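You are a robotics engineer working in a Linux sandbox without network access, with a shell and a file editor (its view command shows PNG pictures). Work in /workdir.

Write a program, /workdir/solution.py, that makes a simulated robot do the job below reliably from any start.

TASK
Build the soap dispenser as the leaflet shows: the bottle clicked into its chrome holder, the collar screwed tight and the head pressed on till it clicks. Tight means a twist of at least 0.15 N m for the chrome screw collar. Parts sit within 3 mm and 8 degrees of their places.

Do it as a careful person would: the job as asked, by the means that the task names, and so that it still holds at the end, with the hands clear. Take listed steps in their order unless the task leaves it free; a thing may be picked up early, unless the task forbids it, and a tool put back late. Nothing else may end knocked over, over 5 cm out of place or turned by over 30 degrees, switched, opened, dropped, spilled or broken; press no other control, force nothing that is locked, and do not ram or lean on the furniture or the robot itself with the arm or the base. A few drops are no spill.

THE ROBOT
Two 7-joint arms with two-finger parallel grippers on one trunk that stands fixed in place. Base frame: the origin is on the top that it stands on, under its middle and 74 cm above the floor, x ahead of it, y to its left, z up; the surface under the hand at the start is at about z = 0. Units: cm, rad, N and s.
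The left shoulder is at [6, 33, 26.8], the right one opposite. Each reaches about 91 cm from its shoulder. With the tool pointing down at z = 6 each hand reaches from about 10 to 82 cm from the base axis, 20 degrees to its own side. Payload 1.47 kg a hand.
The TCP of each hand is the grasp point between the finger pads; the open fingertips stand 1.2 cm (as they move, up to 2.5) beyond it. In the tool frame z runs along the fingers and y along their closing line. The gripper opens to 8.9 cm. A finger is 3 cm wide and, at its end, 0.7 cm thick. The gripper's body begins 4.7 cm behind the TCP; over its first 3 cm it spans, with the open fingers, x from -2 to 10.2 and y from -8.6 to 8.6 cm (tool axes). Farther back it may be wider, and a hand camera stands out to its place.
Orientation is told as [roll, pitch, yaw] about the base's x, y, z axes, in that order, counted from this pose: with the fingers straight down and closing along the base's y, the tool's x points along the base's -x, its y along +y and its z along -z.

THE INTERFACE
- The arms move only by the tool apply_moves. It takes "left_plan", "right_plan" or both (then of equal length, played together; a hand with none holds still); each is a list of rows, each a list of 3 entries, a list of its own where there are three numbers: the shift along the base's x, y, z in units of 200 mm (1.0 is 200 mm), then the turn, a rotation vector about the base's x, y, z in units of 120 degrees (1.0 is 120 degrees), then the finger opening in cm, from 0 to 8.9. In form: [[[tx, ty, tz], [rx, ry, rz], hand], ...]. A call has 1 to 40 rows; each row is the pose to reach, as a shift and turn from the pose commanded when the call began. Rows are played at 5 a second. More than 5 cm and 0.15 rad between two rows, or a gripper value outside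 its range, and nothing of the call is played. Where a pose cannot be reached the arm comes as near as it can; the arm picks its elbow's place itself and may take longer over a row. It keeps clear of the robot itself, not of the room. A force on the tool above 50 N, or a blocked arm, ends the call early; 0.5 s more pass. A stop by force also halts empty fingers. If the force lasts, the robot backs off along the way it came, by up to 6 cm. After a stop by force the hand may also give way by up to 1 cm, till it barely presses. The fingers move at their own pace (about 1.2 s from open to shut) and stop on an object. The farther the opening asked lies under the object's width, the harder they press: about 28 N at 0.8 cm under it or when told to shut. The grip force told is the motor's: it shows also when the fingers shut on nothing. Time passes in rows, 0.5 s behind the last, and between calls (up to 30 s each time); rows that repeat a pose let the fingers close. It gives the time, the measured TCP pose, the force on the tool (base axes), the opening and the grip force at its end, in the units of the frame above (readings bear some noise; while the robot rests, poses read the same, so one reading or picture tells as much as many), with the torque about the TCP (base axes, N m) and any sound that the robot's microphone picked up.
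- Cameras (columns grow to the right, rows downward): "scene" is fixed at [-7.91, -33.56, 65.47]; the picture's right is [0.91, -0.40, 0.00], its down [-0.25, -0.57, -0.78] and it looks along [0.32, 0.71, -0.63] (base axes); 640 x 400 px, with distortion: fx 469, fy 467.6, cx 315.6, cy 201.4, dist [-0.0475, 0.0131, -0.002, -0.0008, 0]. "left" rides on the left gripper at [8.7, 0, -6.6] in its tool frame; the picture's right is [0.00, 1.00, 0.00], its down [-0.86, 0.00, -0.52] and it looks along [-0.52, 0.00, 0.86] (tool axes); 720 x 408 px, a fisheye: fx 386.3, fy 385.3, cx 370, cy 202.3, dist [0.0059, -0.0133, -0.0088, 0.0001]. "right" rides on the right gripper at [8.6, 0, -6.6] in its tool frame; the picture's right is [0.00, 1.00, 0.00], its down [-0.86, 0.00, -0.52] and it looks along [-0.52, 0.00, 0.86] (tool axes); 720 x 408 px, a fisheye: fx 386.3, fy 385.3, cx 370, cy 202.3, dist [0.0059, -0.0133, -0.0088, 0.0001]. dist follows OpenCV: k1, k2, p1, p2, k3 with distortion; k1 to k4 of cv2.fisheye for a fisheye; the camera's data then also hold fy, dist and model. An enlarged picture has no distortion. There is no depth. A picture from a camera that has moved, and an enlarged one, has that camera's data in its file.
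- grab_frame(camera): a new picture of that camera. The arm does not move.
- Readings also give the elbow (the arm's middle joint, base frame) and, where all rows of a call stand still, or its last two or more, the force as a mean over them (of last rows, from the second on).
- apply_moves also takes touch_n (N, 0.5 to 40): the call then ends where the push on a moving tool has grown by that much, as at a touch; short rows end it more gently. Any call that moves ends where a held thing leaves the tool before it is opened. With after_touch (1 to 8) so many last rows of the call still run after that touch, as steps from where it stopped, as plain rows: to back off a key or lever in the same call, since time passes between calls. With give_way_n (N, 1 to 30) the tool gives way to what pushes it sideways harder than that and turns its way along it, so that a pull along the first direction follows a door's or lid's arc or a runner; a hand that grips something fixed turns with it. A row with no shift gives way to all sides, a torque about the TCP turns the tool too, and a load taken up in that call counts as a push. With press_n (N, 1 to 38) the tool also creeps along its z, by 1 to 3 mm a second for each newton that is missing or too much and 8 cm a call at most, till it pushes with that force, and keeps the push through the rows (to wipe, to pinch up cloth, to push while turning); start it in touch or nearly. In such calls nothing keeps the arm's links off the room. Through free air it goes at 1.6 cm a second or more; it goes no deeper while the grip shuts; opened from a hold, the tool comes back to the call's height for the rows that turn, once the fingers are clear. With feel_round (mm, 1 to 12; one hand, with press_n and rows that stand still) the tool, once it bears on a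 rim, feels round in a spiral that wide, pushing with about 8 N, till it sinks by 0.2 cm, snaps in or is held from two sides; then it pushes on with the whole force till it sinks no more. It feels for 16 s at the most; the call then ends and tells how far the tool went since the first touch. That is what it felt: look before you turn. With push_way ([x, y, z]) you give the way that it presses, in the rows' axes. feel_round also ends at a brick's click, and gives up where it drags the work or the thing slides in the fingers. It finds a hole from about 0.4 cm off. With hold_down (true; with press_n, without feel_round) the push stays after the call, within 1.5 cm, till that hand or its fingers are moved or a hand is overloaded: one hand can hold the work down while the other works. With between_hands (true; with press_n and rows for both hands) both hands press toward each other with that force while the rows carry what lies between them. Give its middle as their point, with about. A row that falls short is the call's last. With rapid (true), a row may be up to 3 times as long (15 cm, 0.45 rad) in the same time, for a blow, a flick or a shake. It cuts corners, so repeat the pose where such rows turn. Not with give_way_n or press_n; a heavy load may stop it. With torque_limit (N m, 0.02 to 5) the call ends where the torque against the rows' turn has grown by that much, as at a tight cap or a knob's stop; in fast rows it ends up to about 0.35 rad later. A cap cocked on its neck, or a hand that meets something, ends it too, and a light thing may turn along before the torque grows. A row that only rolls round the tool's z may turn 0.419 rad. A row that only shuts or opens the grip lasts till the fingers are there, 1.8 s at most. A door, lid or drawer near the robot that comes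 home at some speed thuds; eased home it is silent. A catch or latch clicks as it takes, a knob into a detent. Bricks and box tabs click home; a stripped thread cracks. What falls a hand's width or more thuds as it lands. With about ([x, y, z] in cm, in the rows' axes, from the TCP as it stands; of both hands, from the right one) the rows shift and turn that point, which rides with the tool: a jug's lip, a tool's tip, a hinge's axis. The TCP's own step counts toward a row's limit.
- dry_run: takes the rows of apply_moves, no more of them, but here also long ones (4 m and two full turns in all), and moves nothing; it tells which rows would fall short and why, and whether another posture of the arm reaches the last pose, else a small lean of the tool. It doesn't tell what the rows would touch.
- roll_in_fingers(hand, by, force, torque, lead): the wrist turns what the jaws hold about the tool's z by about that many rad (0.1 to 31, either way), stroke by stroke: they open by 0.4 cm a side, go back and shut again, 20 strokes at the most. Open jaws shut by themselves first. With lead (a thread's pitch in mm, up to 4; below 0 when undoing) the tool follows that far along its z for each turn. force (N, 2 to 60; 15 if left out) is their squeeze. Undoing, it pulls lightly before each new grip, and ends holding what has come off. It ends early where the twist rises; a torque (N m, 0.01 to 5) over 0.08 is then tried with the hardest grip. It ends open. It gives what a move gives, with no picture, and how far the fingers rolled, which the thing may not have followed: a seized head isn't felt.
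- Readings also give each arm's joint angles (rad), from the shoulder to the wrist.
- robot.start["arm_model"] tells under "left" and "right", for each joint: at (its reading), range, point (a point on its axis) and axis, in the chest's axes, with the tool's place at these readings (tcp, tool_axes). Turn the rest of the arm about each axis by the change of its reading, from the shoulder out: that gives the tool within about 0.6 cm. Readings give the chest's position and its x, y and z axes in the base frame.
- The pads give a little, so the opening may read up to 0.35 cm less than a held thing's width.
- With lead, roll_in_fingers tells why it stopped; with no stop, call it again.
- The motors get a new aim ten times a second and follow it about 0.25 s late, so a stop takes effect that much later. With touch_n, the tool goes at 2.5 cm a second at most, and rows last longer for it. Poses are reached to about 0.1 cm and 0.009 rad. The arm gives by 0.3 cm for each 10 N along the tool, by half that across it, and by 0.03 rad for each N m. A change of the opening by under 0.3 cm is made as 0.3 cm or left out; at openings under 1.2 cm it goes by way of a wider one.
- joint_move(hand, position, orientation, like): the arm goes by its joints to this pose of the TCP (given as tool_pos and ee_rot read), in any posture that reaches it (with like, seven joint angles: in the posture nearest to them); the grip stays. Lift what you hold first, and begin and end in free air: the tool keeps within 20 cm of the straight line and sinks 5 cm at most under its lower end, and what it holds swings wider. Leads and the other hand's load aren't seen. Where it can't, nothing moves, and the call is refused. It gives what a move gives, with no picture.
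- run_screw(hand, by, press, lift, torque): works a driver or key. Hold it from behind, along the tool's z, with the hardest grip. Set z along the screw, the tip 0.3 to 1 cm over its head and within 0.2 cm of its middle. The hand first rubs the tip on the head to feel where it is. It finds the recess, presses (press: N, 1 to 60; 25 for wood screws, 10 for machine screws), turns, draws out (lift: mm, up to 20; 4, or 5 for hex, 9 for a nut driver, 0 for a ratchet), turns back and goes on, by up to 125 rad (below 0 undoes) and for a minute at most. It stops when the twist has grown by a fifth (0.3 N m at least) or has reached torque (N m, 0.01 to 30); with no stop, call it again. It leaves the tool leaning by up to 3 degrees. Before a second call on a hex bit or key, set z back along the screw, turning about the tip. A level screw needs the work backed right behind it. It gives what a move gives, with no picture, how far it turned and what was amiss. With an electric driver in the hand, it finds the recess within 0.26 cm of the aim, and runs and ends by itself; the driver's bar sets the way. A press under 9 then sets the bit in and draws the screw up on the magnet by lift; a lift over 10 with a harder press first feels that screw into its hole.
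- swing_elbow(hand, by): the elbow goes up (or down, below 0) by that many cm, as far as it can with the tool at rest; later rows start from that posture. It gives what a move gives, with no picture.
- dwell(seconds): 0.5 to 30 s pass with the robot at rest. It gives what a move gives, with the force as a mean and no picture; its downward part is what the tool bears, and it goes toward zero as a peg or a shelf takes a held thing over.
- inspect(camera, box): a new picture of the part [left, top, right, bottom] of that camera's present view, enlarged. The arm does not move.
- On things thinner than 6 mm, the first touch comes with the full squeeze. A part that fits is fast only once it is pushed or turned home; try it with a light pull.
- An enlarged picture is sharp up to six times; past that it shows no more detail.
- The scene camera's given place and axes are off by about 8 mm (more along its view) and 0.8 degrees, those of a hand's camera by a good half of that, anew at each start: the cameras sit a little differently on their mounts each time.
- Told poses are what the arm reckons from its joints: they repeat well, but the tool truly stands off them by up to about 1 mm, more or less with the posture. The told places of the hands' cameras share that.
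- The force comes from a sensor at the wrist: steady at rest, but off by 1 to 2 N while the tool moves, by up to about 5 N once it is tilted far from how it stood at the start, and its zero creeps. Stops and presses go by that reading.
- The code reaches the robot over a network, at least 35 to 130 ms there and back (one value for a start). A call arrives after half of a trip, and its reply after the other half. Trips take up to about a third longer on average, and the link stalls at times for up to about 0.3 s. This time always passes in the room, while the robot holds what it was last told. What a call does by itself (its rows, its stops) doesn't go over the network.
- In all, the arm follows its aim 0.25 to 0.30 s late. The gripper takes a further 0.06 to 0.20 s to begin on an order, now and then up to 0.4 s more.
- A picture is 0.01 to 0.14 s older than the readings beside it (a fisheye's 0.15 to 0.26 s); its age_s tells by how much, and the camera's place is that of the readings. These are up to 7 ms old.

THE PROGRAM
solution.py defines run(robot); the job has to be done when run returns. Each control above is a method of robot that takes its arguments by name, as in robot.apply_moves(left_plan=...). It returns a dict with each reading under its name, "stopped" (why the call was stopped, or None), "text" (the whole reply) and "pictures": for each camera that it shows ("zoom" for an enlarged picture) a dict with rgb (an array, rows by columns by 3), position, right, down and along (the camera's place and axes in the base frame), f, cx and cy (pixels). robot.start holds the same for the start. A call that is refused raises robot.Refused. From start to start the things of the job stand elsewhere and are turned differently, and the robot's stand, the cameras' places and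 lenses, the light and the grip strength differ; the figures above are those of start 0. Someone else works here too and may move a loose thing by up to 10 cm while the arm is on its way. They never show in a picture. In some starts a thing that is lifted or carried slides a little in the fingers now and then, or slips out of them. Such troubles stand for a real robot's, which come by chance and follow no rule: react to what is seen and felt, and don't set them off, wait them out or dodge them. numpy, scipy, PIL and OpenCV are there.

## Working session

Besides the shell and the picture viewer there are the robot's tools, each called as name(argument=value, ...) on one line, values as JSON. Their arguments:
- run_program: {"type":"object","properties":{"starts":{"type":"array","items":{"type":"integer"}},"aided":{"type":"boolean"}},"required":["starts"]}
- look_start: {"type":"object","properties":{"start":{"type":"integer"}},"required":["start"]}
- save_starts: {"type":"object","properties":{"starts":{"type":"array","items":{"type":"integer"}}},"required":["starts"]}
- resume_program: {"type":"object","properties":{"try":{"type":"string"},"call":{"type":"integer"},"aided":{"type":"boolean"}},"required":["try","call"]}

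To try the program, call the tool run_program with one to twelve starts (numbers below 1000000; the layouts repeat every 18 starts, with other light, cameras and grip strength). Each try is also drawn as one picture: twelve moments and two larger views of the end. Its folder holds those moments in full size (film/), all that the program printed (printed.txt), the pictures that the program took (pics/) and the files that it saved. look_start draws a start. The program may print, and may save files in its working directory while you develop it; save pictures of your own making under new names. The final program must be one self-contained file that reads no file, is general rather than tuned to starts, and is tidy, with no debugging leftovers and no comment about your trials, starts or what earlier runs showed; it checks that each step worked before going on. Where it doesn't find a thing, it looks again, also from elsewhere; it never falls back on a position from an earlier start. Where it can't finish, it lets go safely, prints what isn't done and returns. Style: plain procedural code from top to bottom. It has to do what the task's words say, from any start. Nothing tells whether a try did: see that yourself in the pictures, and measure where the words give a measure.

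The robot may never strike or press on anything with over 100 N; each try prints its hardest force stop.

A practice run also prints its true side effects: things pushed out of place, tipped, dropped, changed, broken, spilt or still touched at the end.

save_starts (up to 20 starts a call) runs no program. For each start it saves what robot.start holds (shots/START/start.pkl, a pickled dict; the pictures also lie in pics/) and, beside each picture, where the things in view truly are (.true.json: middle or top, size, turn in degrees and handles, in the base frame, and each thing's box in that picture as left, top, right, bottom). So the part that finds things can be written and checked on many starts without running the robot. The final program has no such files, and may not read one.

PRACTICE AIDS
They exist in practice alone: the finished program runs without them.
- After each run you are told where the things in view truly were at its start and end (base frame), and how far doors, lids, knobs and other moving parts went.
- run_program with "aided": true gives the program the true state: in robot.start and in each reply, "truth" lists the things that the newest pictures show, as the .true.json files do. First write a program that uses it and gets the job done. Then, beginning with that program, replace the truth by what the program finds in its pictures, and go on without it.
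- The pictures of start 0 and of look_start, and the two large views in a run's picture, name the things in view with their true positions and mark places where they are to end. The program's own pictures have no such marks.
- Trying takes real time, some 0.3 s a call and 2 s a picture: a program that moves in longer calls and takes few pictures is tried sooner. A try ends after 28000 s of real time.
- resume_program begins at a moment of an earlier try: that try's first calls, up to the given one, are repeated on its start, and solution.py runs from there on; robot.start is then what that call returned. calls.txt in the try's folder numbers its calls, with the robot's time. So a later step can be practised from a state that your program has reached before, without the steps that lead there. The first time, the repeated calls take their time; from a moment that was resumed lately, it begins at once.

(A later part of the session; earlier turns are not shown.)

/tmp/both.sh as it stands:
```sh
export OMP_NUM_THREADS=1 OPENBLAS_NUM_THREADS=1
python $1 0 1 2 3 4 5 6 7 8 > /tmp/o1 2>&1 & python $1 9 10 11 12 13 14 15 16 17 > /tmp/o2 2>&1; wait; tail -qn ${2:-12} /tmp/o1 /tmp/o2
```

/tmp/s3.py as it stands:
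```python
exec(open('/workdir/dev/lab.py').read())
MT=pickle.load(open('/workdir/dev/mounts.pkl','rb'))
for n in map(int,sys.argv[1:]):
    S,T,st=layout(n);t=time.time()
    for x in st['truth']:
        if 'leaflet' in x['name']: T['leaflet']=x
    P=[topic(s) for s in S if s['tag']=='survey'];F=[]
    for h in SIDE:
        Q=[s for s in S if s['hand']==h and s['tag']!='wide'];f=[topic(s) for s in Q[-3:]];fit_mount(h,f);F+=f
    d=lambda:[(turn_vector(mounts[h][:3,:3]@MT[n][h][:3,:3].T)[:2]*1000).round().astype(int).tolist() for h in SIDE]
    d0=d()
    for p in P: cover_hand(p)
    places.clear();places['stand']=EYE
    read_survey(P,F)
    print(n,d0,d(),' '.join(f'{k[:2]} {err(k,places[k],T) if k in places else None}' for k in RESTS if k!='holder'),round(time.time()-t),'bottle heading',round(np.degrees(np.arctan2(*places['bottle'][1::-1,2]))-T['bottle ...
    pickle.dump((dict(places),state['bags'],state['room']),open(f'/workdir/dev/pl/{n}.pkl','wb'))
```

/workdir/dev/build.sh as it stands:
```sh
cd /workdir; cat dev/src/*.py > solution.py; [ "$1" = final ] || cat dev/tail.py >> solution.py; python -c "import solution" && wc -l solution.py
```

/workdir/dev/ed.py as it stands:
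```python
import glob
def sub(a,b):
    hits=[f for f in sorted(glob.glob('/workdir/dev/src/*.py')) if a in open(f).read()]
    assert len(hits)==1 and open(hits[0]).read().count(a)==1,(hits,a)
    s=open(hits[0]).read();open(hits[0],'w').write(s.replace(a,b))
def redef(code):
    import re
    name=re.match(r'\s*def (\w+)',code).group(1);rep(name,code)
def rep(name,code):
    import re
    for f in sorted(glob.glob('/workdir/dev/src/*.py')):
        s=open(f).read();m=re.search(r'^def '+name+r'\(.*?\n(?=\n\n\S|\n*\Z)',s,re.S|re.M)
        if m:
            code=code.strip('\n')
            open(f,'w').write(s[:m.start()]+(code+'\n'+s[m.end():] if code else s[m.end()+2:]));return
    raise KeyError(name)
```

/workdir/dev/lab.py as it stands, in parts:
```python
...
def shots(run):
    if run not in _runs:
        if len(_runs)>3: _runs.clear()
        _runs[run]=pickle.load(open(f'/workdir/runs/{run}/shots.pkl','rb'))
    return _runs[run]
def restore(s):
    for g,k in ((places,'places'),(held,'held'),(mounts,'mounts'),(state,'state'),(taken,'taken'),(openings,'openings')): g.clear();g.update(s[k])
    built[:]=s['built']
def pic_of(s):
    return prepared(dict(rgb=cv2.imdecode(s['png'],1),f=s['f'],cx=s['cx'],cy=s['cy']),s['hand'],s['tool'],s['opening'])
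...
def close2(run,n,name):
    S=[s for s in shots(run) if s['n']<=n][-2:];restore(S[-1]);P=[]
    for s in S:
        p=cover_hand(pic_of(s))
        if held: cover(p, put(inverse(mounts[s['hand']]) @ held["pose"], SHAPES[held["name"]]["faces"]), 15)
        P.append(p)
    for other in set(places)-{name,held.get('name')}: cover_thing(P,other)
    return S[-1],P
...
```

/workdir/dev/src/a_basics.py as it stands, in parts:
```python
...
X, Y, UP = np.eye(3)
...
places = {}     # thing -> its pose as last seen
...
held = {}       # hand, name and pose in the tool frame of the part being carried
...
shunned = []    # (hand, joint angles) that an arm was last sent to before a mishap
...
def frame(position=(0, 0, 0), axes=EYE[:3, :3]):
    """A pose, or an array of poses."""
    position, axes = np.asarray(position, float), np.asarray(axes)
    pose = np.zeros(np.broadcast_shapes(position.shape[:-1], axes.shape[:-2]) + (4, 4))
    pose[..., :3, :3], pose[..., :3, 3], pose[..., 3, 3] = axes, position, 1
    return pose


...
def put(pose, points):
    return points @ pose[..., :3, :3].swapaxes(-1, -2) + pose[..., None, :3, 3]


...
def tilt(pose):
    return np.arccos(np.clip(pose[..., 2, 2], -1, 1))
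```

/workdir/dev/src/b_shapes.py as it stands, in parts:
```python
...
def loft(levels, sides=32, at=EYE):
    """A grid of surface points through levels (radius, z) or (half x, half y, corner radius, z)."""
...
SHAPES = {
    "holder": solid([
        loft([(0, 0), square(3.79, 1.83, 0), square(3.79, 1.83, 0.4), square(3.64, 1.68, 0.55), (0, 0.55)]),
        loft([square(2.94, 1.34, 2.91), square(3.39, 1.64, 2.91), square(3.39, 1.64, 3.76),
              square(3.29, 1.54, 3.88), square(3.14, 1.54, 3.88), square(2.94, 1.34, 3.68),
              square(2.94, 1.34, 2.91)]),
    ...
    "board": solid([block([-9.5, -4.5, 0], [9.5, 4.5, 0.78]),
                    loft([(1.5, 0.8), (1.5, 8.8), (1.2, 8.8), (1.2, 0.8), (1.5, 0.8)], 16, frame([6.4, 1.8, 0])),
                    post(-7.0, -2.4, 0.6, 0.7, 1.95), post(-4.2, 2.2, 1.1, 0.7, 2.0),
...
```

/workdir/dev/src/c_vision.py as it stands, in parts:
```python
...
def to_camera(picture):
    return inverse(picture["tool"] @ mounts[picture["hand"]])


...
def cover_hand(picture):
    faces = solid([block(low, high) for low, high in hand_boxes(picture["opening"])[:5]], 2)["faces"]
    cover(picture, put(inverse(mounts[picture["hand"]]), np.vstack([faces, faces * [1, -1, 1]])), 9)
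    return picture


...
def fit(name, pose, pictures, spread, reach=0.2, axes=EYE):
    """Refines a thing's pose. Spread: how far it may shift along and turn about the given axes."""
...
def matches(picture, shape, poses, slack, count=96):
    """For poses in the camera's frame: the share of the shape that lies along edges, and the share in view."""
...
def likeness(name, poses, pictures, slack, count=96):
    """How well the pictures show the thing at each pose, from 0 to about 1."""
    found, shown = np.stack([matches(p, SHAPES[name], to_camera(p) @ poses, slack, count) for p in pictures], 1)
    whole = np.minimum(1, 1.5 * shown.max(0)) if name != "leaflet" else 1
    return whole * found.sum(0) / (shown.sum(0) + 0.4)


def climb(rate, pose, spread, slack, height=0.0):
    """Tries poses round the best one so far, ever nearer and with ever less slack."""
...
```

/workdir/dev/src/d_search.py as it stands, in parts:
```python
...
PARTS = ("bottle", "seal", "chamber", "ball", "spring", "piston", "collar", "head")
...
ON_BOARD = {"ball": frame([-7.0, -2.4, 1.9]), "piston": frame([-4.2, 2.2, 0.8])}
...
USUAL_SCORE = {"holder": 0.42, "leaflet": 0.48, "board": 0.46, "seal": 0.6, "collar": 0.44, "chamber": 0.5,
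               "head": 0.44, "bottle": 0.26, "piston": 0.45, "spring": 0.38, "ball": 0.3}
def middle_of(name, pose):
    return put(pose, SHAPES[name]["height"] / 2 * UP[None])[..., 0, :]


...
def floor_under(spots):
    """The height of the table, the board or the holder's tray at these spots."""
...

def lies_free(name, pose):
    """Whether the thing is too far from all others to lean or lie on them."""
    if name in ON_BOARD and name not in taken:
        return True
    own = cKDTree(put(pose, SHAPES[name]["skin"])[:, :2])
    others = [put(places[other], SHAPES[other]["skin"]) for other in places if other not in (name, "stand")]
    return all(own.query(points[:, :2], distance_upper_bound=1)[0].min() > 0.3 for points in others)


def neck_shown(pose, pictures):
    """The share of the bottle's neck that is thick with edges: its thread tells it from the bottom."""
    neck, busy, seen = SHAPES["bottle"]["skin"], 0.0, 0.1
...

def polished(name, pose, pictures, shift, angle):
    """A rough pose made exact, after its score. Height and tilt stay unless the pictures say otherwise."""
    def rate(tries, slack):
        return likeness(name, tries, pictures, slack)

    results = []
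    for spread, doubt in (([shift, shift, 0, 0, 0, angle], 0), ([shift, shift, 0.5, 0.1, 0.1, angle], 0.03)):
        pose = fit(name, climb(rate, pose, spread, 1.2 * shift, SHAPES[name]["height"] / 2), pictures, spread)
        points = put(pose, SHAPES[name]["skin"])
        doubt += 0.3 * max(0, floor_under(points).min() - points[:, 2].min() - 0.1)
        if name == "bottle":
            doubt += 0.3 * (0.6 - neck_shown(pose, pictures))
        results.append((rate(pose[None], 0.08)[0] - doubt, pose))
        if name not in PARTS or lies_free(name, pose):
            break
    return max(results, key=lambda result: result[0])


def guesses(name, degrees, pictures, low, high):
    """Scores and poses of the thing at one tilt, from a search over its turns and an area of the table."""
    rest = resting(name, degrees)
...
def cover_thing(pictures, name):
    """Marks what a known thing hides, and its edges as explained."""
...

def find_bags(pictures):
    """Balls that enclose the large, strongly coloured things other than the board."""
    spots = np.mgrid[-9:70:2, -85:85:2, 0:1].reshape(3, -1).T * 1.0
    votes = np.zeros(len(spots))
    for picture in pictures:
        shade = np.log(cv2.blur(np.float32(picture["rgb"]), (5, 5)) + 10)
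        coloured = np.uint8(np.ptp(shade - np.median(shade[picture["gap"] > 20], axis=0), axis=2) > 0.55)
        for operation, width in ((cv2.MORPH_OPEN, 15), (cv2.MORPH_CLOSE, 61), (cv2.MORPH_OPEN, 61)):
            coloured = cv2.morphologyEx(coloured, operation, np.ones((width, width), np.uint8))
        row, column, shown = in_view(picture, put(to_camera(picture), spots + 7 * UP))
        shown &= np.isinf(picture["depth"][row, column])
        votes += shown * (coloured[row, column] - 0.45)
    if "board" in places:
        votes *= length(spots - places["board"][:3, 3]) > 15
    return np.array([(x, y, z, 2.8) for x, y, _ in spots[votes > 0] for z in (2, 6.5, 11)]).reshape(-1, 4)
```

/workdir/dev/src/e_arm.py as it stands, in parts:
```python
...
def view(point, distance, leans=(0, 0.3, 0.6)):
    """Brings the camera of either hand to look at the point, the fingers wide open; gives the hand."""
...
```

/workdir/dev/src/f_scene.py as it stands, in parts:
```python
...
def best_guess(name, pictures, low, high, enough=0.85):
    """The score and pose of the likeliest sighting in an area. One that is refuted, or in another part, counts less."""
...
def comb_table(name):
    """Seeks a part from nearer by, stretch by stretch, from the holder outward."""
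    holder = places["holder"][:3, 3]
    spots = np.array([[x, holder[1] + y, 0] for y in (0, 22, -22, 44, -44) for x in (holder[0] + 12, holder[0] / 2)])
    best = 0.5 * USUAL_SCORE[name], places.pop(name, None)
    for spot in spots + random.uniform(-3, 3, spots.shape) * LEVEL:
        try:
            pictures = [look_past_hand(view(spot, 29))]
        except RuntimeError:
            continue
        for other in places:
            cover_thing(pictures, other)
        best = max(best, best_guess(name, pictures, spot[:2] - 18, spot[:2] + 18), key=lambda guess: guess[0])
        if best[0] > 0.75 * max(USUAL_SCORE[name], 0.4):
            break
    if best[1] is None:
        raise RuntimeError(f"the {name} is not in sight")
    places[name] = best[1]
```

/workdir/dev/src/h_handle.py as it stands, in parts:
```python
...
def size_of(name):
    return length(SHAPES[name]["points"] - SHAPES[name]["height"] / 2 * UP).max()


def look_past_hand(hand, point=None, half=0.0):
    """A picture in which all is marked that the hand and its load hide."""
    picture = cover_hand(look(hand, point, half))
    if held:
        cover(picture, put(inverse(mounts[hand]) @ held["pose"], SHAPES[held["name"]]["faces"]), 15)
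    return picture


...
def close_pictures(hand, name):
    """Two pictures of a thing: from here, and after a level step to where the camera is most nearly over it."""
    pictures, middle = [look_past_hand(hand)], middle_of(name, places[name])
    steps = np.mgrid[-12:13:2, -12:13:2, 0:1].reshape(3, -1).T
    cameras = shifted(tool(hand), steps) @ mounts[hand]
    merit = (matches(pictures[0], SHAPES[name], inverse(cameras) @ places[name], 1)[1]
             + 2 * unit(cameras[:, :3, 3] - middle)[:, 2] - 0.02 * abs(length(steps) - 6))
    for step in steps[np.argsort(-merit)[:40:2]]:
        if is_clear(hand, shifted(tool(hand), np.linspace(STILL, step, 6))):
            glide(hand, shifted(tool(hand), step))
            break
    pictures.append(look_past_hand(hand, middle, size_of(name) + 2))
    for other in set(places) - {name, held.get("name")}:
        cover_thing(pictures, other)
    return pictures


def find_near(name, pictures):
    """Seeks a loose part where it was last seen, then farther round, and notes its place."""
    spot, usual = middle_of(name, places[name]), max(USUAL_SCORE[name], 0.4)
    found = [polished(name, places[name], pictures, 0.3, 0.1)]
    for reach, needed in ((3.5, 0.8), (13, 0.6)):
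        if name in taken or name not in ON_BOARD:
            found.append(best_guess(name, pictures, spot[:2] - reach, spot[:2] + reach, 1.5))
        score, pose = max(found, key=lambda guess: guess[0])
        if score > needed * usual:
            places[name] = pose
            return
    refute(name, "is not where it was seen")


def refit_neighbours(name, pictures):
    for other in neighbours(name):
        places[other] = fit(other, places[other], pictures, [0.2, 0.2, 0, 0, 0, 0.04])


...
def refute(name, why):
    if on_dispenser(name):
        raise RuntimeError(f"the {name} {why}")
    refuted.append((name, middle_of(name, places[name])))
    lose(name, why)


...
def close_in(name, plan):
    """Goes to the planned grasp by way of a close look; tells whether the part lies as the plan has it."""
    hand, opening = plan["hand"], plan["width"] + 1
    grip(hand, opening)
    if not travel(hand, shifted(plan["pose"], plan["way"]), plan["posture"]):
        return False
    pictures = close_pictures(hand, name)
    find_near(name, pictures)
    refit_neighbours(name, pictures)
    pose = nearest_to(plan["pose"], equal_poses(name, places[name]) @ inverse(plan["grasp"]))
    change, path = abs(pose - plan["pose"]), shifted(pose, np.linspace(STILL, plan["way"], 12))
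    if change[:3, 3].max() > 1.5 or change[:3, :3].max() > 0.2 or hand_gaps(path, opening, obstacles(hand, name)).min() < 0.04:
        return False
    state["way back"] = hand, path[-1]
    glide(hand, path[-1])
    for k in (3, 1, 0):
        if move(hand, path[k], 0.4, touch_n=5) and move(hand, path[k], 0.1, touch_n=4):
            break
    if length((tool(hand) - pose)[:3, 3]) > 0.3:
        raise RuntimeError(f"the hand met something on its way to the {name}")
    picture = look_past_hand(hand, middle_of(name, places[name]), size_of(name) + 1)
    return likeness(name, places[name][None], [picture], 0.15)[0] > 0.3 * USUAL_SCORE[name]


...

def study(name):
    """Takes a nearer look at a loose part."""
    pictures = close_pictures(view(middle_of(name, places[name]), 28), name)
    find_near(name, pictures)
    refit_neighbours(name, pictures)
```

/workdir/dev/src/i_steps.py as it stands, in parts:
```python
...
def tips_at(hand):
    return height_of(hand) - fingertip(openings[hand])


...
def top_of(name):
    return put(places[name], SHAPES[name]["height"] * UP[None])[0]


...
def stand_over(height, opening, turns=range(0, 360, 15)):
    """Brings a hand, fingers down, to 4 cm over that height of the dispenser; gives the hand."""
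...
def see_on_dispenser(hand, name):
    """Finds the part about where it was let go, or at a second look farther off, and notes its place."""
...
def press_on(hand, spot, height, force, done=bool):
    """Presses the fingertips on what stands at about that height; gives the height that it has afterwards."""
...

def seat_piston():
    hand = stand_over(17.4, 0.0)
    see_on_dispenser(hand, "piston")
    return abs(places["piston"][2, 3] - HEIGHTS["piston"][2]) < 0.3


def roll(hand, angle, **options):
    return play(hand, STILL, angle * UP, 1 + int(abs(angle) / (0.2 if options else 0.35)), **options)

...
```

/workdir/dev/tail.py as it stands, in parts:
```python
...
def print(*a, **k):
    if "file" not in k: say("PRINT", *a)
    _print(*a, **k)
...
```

View /workdir/pics/m.png

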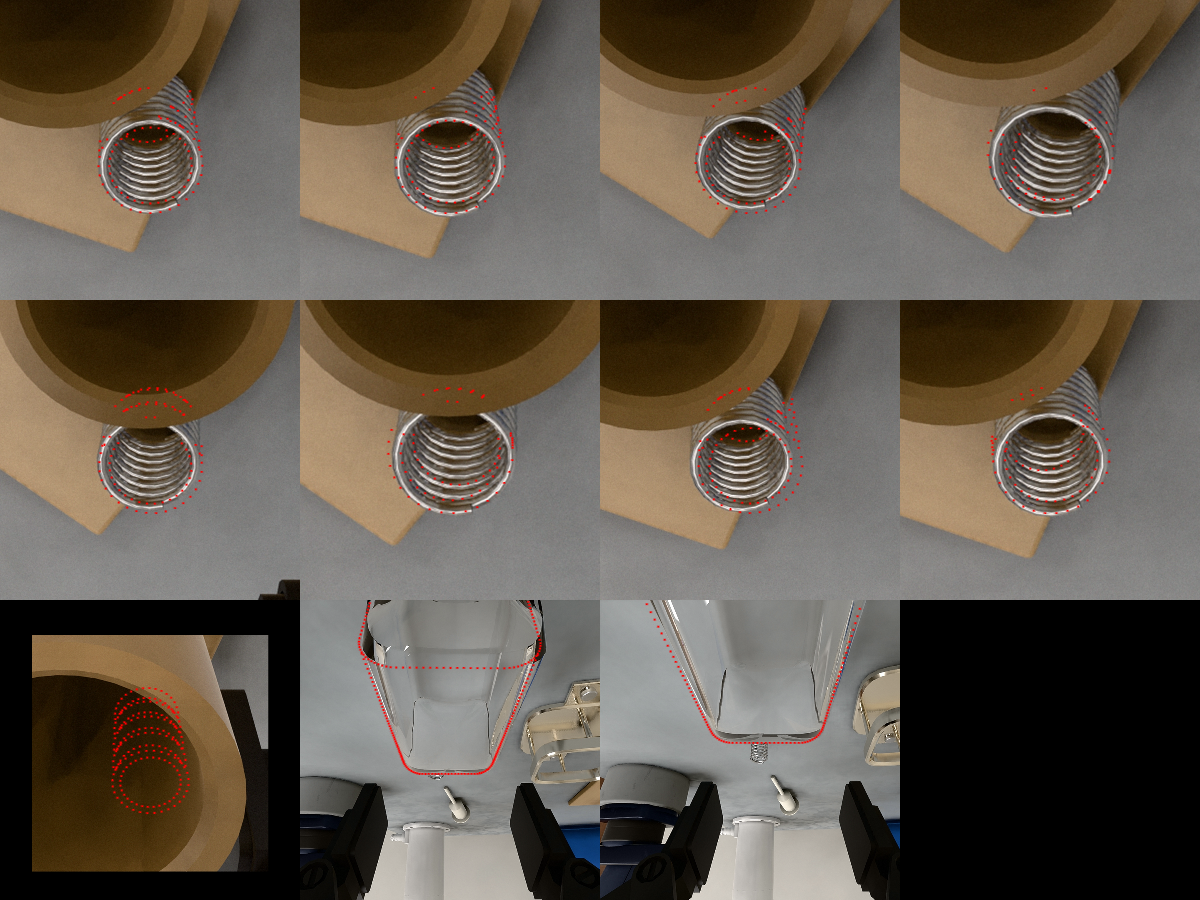

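```bash
cd /workdir; cat > /tmp/e4.py <<'EOF'
exec(open('/workdir/dev/ed.py').read())
redef('''
def lies_free(name, pose):
    """Whether the thing has one level floor under it, and is too far from all others to lean on them."""
    if name not in PARTS or name in ON_BOARD and name not in taken:
        return True
    own = put(pose, SHAPES[name]["skin"])
    others = np.vstack([put(places[other], SHAPES[other]["skin"]) for other in places if other != name])
    others = others[(others[:, 2] > own[:, 2].min() + 0.3) & (others[:, 2] < own[:, 2].max())]
    gap = cKDTree(own[:, :2]).query(others[:, :2], distance_upper_bound=1)[0].min(initial=1)
    return gap > 0.3 and np.ptp(floor_under_ends(name, pose)) == 0
''')
sub('''def lies_free(name, pose):''','''def floor_under_ends(name, pose):
    return floor_under(put(pose, np.outer([0, SHAPES[name]["height"]], UP)))


def lies_free(name, pose):''')
redef('''
def polished(name, pose, pictures, shift, angle):
    """A rough pose made exact, after its score. Height and tilt change only where the thing has something to lean on."""
    def rate(tries, slack):
        return likeness(name, tries, pictures, slack)

    results = []
    for leaning in (0, 1):
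        spread = [shift, shift, 0.5 * leaning, 0.1 * leaning, 0.1 * leaning, angle]
        pose = fit(name, climb(rate, pose, spread, 1.2 * shift, SHAPES[name]["height"] / 2), pictures, spread)
        sunk = floor_under_ends(name, pose).min() - put(pose, SHAPES[name]["skin"])[:, 2].min()
        free = lies_free(name, pose)
        doubt = 0.3 * max(0, sunk - 0.1) + leaning * (0.15 if free else 0.03)
        if name == "bottle":
            doubt += 0.3 * (0.6 - neck_shown(pose, pictures))
        results.append((rate(pose[None], 0.08)[0] - doubt, pose))
        if free:
            break
    return max(results, key=lambda result: result[0])
''')
redef('''
def find_near(name, pictures):
    """Seeks a loose part where it was last seen, then farther round. Notes its place; tells whether it was found."""
    spot, usual = middle_of(name, places[name]), max(USUAL_SCORE[name], 0.4)
    found = [polished(name, places[name], pictures, 0.3, 0.1)]
    for reach, needed in ((3.5, 0.8), (13, 0.6)):
        if name in taken or name not in ON_BOARD:
            found.append(best_guess(name, pictures, spot[:2] - reach, spot[:2] + reach, 1.5))
        score, pose = max(found, key=lambda guess: guess[0])
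        if score > needed * usual:
            places[name] = pose
            refit_neighbours(name, pictures)
            return True
    return False
''')
sub('''    pictures = close_pictures(hand, name)
    find_near(name, pictures)
    refit_neighbours(name, pictures)
    pose = nearest_to''','''    if not find_near(name, close_pictures(hand, name)):
        shunned.append((hand, plan["posture"]))
        study(name)
        return False
    pose = nearest_to''')
sub('''        raise RuntimeError(f"the hand met something on its way to the {name}")
    picture = look_past_hand(hand, middle_of(name, places[name]), size_of(name) + 1)
    return likeness(name, places[name][None], [picture], 0.15)[0] > 0.3 * USUAL_SCORE[name]
''','''        raise RuntimeError(f"the hand has stopped short of the {name}")
    return still_there(hand, name)


def still_there(hand, name):
    """Whether as much of the part as the hand can see lies where it was found."""
    picture = look_past_hand(hand, middle_of(name, places[name]), size_of(name) + 1)
    cover_others([picture], name)
    found, shown = matches(picture, SHAPES[name], to_camera(picture) @ places[name][None], 0.15)
    return shown[0] < 0.25 or found[0] > 0.4 * USUAL_SCORE[name] * shown[0]
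''')
sub('''    for other in set(places) - {name, held.get("name")}:
        cover_thing(pictures, other)
    return pictures
''','''    cover_others(pictures, name)
    return pictures
''')
sub('''        for other in places:
            cover_thing(pictures, other)
        best = max(''','''        cover_others(pictures, name)
        best = max(''')
sub('''def find_bags(pictures):''','''def cover_others(pictures, name):
    for other in places:
        if other not in (name, held.get("name")):
            cover_thing(pictures, other)


def find_bags(pictures):''')
redef('''
def study(name):
    """Takes a nearer look at a loose part, from above."""
    if not find_near(name, close_pictures(view(middle_of(name, places[name]), 28), name)):
        refute(name, "is not where it was seen")
''')
redef('''
def seat_piston():
    """The rod's height is felt, and a piston that sticks in the chamber's mouth is pushed down."""
    hand = stand_over(17.4, 0.0)
    see_on_dispenser(hand, "piston")
    height = max(top_of("piston")[2] + 0.2, 17.6)
    return abs(press_on(hand, top_of("chamber"), height, 20, lambda: tips_at(hand) < 17.5) - 17.3) < 0.3
''')
EOF
python /tmp/e4.py; grep -n "shunned" dev/src/*.py
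cat > /tmp/v1.py <<'EOF'
exec(open('/workdir/dev/lab.py').read())
for n in (473,503,519,587):
    s,P=close2('040_start20',n,'spring')
    if n>473: places['spring']=last
    r=find_near('spring',P);last=places['spring']
    print(n,r,likeness('spring',np.array([places['spring']]),P,0.08),middle_of('spring',last),np.degrees(tilt(places['spring'])))
for run in sorted(glob.glob('/workdir/runs/0[34][09]_start*/shots.pkl')):
    run=run.split('/')[-2]
    if run[:3] not in('039','040'): continue
    out=[]
    log=open(f'/workdir/runs/{run}/log.txt').read()
    for s in shots(run):
        if 'close_in' in s['who'] and 'close_pictures' not in s['who']:
            m=re.search(r'\[%d\] close_in (\w+) (\w+)'%s['n'],log)
            restore(s);p=cover_hand(pic_of(s));nm=m.group(1);cover_others([p],nm)
            f,sh=matches(p,SHAPES[nm],to_camera(p)@places[nm][None],.15)
            out.append(f"{nm[:2]}{'' if m.group(2)=='True' else '!'} {f[0]/(sh[0]+1e-9)/USUAL_SCORE[nm]:.1f}/{sh[0]:.1f}")
    print(run,' '.join(out))
EOF
python /tmp/v1.py
```

```text
dev/src/a_basics.py:33:shunned = []    # (hand, joint angles) that an arm was last sent to before a mishap
dev/src/e_arm.py:91:    for posture in (posture for side, posture in shunned if side == hand):
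dev/src/e_arm.py:231:            shunned.append((hand, posture))
dev/src/h_handle.py:143:        shunned.append((hand, plan["posture"]))
dev/src/i_steps.py:380:    shunned.clear()
dev/src/i_steps.py:442:            shunned.append(trail[-1])
473 True [0.378] [ 13.347 -11.17    2.025] 8.537736462515939e-07
503 True [0.341] [ 13.37  -11.228   2.025] 8.537736462515939e-07
519 True [0.258] [ 13.408 -11.182   2.025] 1.2074182697257333e-06
587 True [0.303] [ 13.35  -11.042   2.025] 2.091309789151873e-06
039_start10 bo 2.8/0.8 se 1.3/1.0 ch 1.4/1.0 ba 2.5/1.0 sp 1.5/1.0 pi 1.5/1.0 co 1.8/1.0 he 1.7/1.0
039_start13 bo 2.8/0.9 se 1.2/1.0 ch 1.4/1.0 ba 2.7/1.0 sp 1.8/1.0 pi 1.5/0.9 co 1.4/1.0 he 1.7/1.0
039_start14 bo 3.1/0.9 bo 0.8/1.0 se 1.1/1.0 ch 1.6/1.0 ch 1.2/1.0 ba 2.9/1.0 sp 2.0/1.0 pi 1.4/0.9 co 1.8/1.0 he 1.7/1.0
039_start15 bo 1.7/0.8 bo 3.0/1.0 se 1.0/1.0 ch 1.1/1.0
039_start16 bo 2.8/1.0 he 1.3/0.6 ch 1.4/1.0 bo 3.2/1.0 se 0.9/1.0 ch 1.5/1.0 ba 2.6/1.0 sp 1.7/1.0 pi 1.5/1.0 co 1.3/1.0 he 1.5/1.0
039_start3 bo 2.8/0.6 se! 0.0/1.0 se 0.9/1.0 ch 1.2/1.0 ba 2.0/1.0 sp 1.2/1.0 pi 1.4/1.0 co 1.3/1.0 he 1.5/1.0 he 1.5/1.0
039_start4 ch 1.5/1.0 bo 2.9/1.0 se 1.4/1.0 ch 1.4/1.0 ba 2.2/1.0 sp 1.9/1.0 pi 1.4/0.8 co 1.5/1.0 he 1.8/1.0
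039_start5 bo 2.7/0.8 se 1.3/1.0 ch 1.1/1.0 ba 2.7/0.7 sp 1.4/1.0 pi 1.5/0.9 co 1.6/1.0 he 1.6/0.9
040_start18 ch 1.2/1.0 bo 2.6/0.9 se 1.4/1.0 se 1.3/1.0 ch 1.3/1.0 ba 3.1/1.0 sp 1.7/1.0 pi 0.8/0.9 co 1.3/1.0 he 1.2/1.0
040_start19 ch 1.2/1.0 bo 3.0/0.9 se 1.2/1.0 ch 1.3/1.0 ba 1.9/1.0 sp 1.9/0.9 pi 1.2/0.9 co 1.3/1.0 he 1.5/1.0
040_start20 bo 1.9/0.8 bo 2.8/0.9 se 1.3/1.0 ch 1.5/1.0 ba 2.9/1.0 sp! 0.0/0.1 sp! 0.0/0.4 sp! 0.0/0.5 sp! 0.1/0.7 sp 1.8/1.0 pi 1.4/1.0 co 1.7/1.0 he 1.2/1.0
040_start22 ch 1.6/1.0 bo 2.9/1.0 se 1.1/1.0 ch 1.5/1.0 ba 3.0/1.0 sp 2.1/1.0 pi 1.3/1.0 co 1.6/1.0 he 1.6/1.0
040_start24 bo 2.3/0.8 se 1.1/1.0 ch 1.4/1.0 ba 1.9/1.0 sp 1.6/1.0 pi 1.4/0.9 co 1.3/1.0 he 1.7/1.0
040_start26 bo 2.7/1.0 se 1.3/1.0 ch 1.6/1.0 ba 1.8/1.0 sp 1.9/1.0 pi 1.3/0.9 co 1.8/1.0 he 1.3/1.0
040_start27 bo 2.2/0.8 se! -0.0/1.0 se 1.4/1.0 ch 1.4/1.0 ba 2.6/1.0 sp 1.9/1.0 pi 1.3/0.9 co 1.6/1.0 he 1.7/1.0
040_start29 bo 2.1/0.8 se 1.4/1.0 ch 1.3/1.0 ba 2.4/1.0 sp 1.9/1.0 pi 1.6/0.9 co 1.2/1.0 he 1.5/1.0
040_start30 sp 1.5/1.0 bo 2.5/1.0 se 1.2/1.0 ch 1.3/1.0 ba 2.8/1.0 sp! 0.0/1.0 sp 1.7/1.0 pi 1.5/0.9 co 1.5/1.0 he 1.6/1.0
040_start35 bo 1.5/0.9 se 1.4/1.0 ch 1.5/1.0 ba 1.6/1.0 sp 1.7/1.0 pi 1.5/1.0 co 1.5/1.0 he 1.8/1.0
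```

```bash
cd /workdir; cat > /tmp/e5.py <<'EOF'
exec(open('/workdir/dev/ed.py').read())
sub('''                    loft([(1.5, 0.8), (1.5, 8.8), (1.2, 8.8), (1.2, 0.8), (1.5, 0.8)], 16, frame([6.4, 1.8, 0])),''',
'''                    loft([(1.5, 0.8 + 2 * k) for k in range(5)] + [(1.2, 8.8), (1.2, 0.8), (1.5, 0.8)],
                         16, frame([6.4, 1.8, 0])),''')
EOF
python /tmp/e5.py; sed -i "s/if run\[:3\] not in('039','040'): continue/if run not in ('040_start20','039_start16'): continue/" /tmp/v1.py; python /tmp/v1.py; bash /tmp/both.sh /tmp/s3.py 2>&1 | cut -c1-230 | sed -E 's/\[\[.*\]\] //'
```

```text
473 True [0.355] [ 13.241 -11.181   2.025] 1.2074182697257333e-06
503 True [0.284] [ 13.392 -11.182   2.025] 1.4787793334710982e-06
519 False [0.215] [ 13.392 -11.182   2.025] 1.4787793334710982e-06
587 True [0.321] [ 13.193 -11.033   2.025] 1.2074182697257333e-06
039_start16 bo 2.7/1.0 he 1.5/0.6 ch 1.4/1.0 bo 3.1/1.0 se 0.9/1.0 ch 1.6/1.0 ba 2.6/1.0 sp 1.4/1.0 pi 1.4/1.0 co 1.4/1.0 he 1.5/1.0
040_start20 bo 1.3/0.8 bo 3.0/1.0 se 1.3/1.0 ch 1.6/1.0 ba 2.8/1.0 sp! 0.0/0.0 sp! 0.0/0.0 sp! 0.0/0.0 sp! 0.0/0.0 sp 1.8/1.0 pi 1.6/0.9 co 1.5/1.0 he 1.2/1.0
0 le 0.21 bo 0.2 se 0.16 co 0.11 ch 0.14 he 0.19 bo 0.3 pi 0.24 sp 0.17 ba 0.22 26 bottle heading 25 90
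1 le 0.21 bo 0.1 se 0.08 co 0.06 ch 0.13 he 0.09 bo 0.06 pi 0.15 sp 0.29 ba 0.12 34 bottle heading 26 90
2 le 0.05 bo 0.08 se 0.12 co 0.06 ch 0.11 he 0.09 bo 0.23 pi 0.18 sp 0.12 ba 0.1 39 bottle heading 27 90
3 le 0.25 bo 0.25 se 0.36 co 0.22 ch 0.29 he 0.28 bo 0.56 pi 0.3 sp 0.25 ba 0.24 26 bottle heading 26 90
4 le 0.2 bo 0.14 se 0.08 co 0.06 ch 0.13 he 0.03 bo 0.09 pi 0.18 sp 0.06 ba 0.12 35 bottle heading 27 90
5 le 0.27 bo 0.14 se 0.08 co 0.1 ch 0.33 he 0.14 bo 0.24 pi 0.17 sp 0.19 ba 0.17 38 bottle heading 27 90
6 le 0.32 bo 0.04 se 0.06 co 0.04 ch 0.15 he 0.1 bo 0.02 pi 0.01 sp 0.08 ba 0.06 29 bottle heading 26 90
7 le 0.15 bo 0.21 se 0.16 co 0.14 ch 0.06 he 0.12 bo 0.55 pi 0.09 sp 0.09 ba 0.14 27 bottle heading 334 90
8 le 0.28 bo 0.1 se 0.18 co 0.14 ch 0.07 he 0.13 bo 0.23 pi 0.07 sp 0.09 ba 0.13 25 bottle heading 26 90
9 le 0.31 bo 0.15 se 0.18 co 0.21 ch 0.14 he 0.05 bo 0.14 pi 0.19 sp 0.08 ba 0.13 26 bottle heading 27 90
10 le 0.31 bo 0.1 se 0.07 co 0.06 ch 0.11 he 0.25 bo 0.14 pi 0.08 sp 0.19 ba 0.07 36 bottle heading 27 90
11 le 0.38 bo 0.14 se 0.11 co 0.06 ch 0.21 he 0.18 bo 0.5 pi 0.08 sp 0.09 ba 0.09 28 bottle heading 29 90
12 le 0.19 bo 0.12 se 0.06 co 0.11 ch 0.06 he 0.05 bo 0.1 pi 0.09 sp 0.1 ba 0.09 27 bottle heading 26 90
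13 le 0.3 bo 0.1 se 0.12 co 0.11 ch 0.18 he 0.02 bo 0.17 pi 0.11 sp 0.08 ba 0.08 24 bottle heading 26 90
14 le 0.26 bo 0.23 se 0.07 co 0.08 ch 0.07 he 0.02 bo 0.4 pi 0.27 sp 0.11 ba 0.23 26 bottle heading 26 90
15 le 0.39 bo 0.13 se 0.09 co 0.17 ch 0.09 he 0.19 bo 0.29 pi 0.1 sp 0.06 ba 0.1 34 bottle heading 25 90
16 le 0.33 bo 0.16 se 0.07 co 0.04 ch 0.06 he 0.01 bo 0.04 pi 0.22 sp 0.07 ba 0.17 32 bottle heading 271 90
17 le 0.12 bo 0.14 se 0.2 co 0.15 ch 0.18 he 0.23 bo 0.19 pi 0.22 sp 0.14 ba 0.22 53 bottle heading 28 90
```

```bash
cd /workdir; bash dev/build.sh; df -h /workdir | tail -1; du -sh runs
```

```text
2110 solution.py
/dev/vda        252G  6.6G   75G   9% /
4.8G	runs
```

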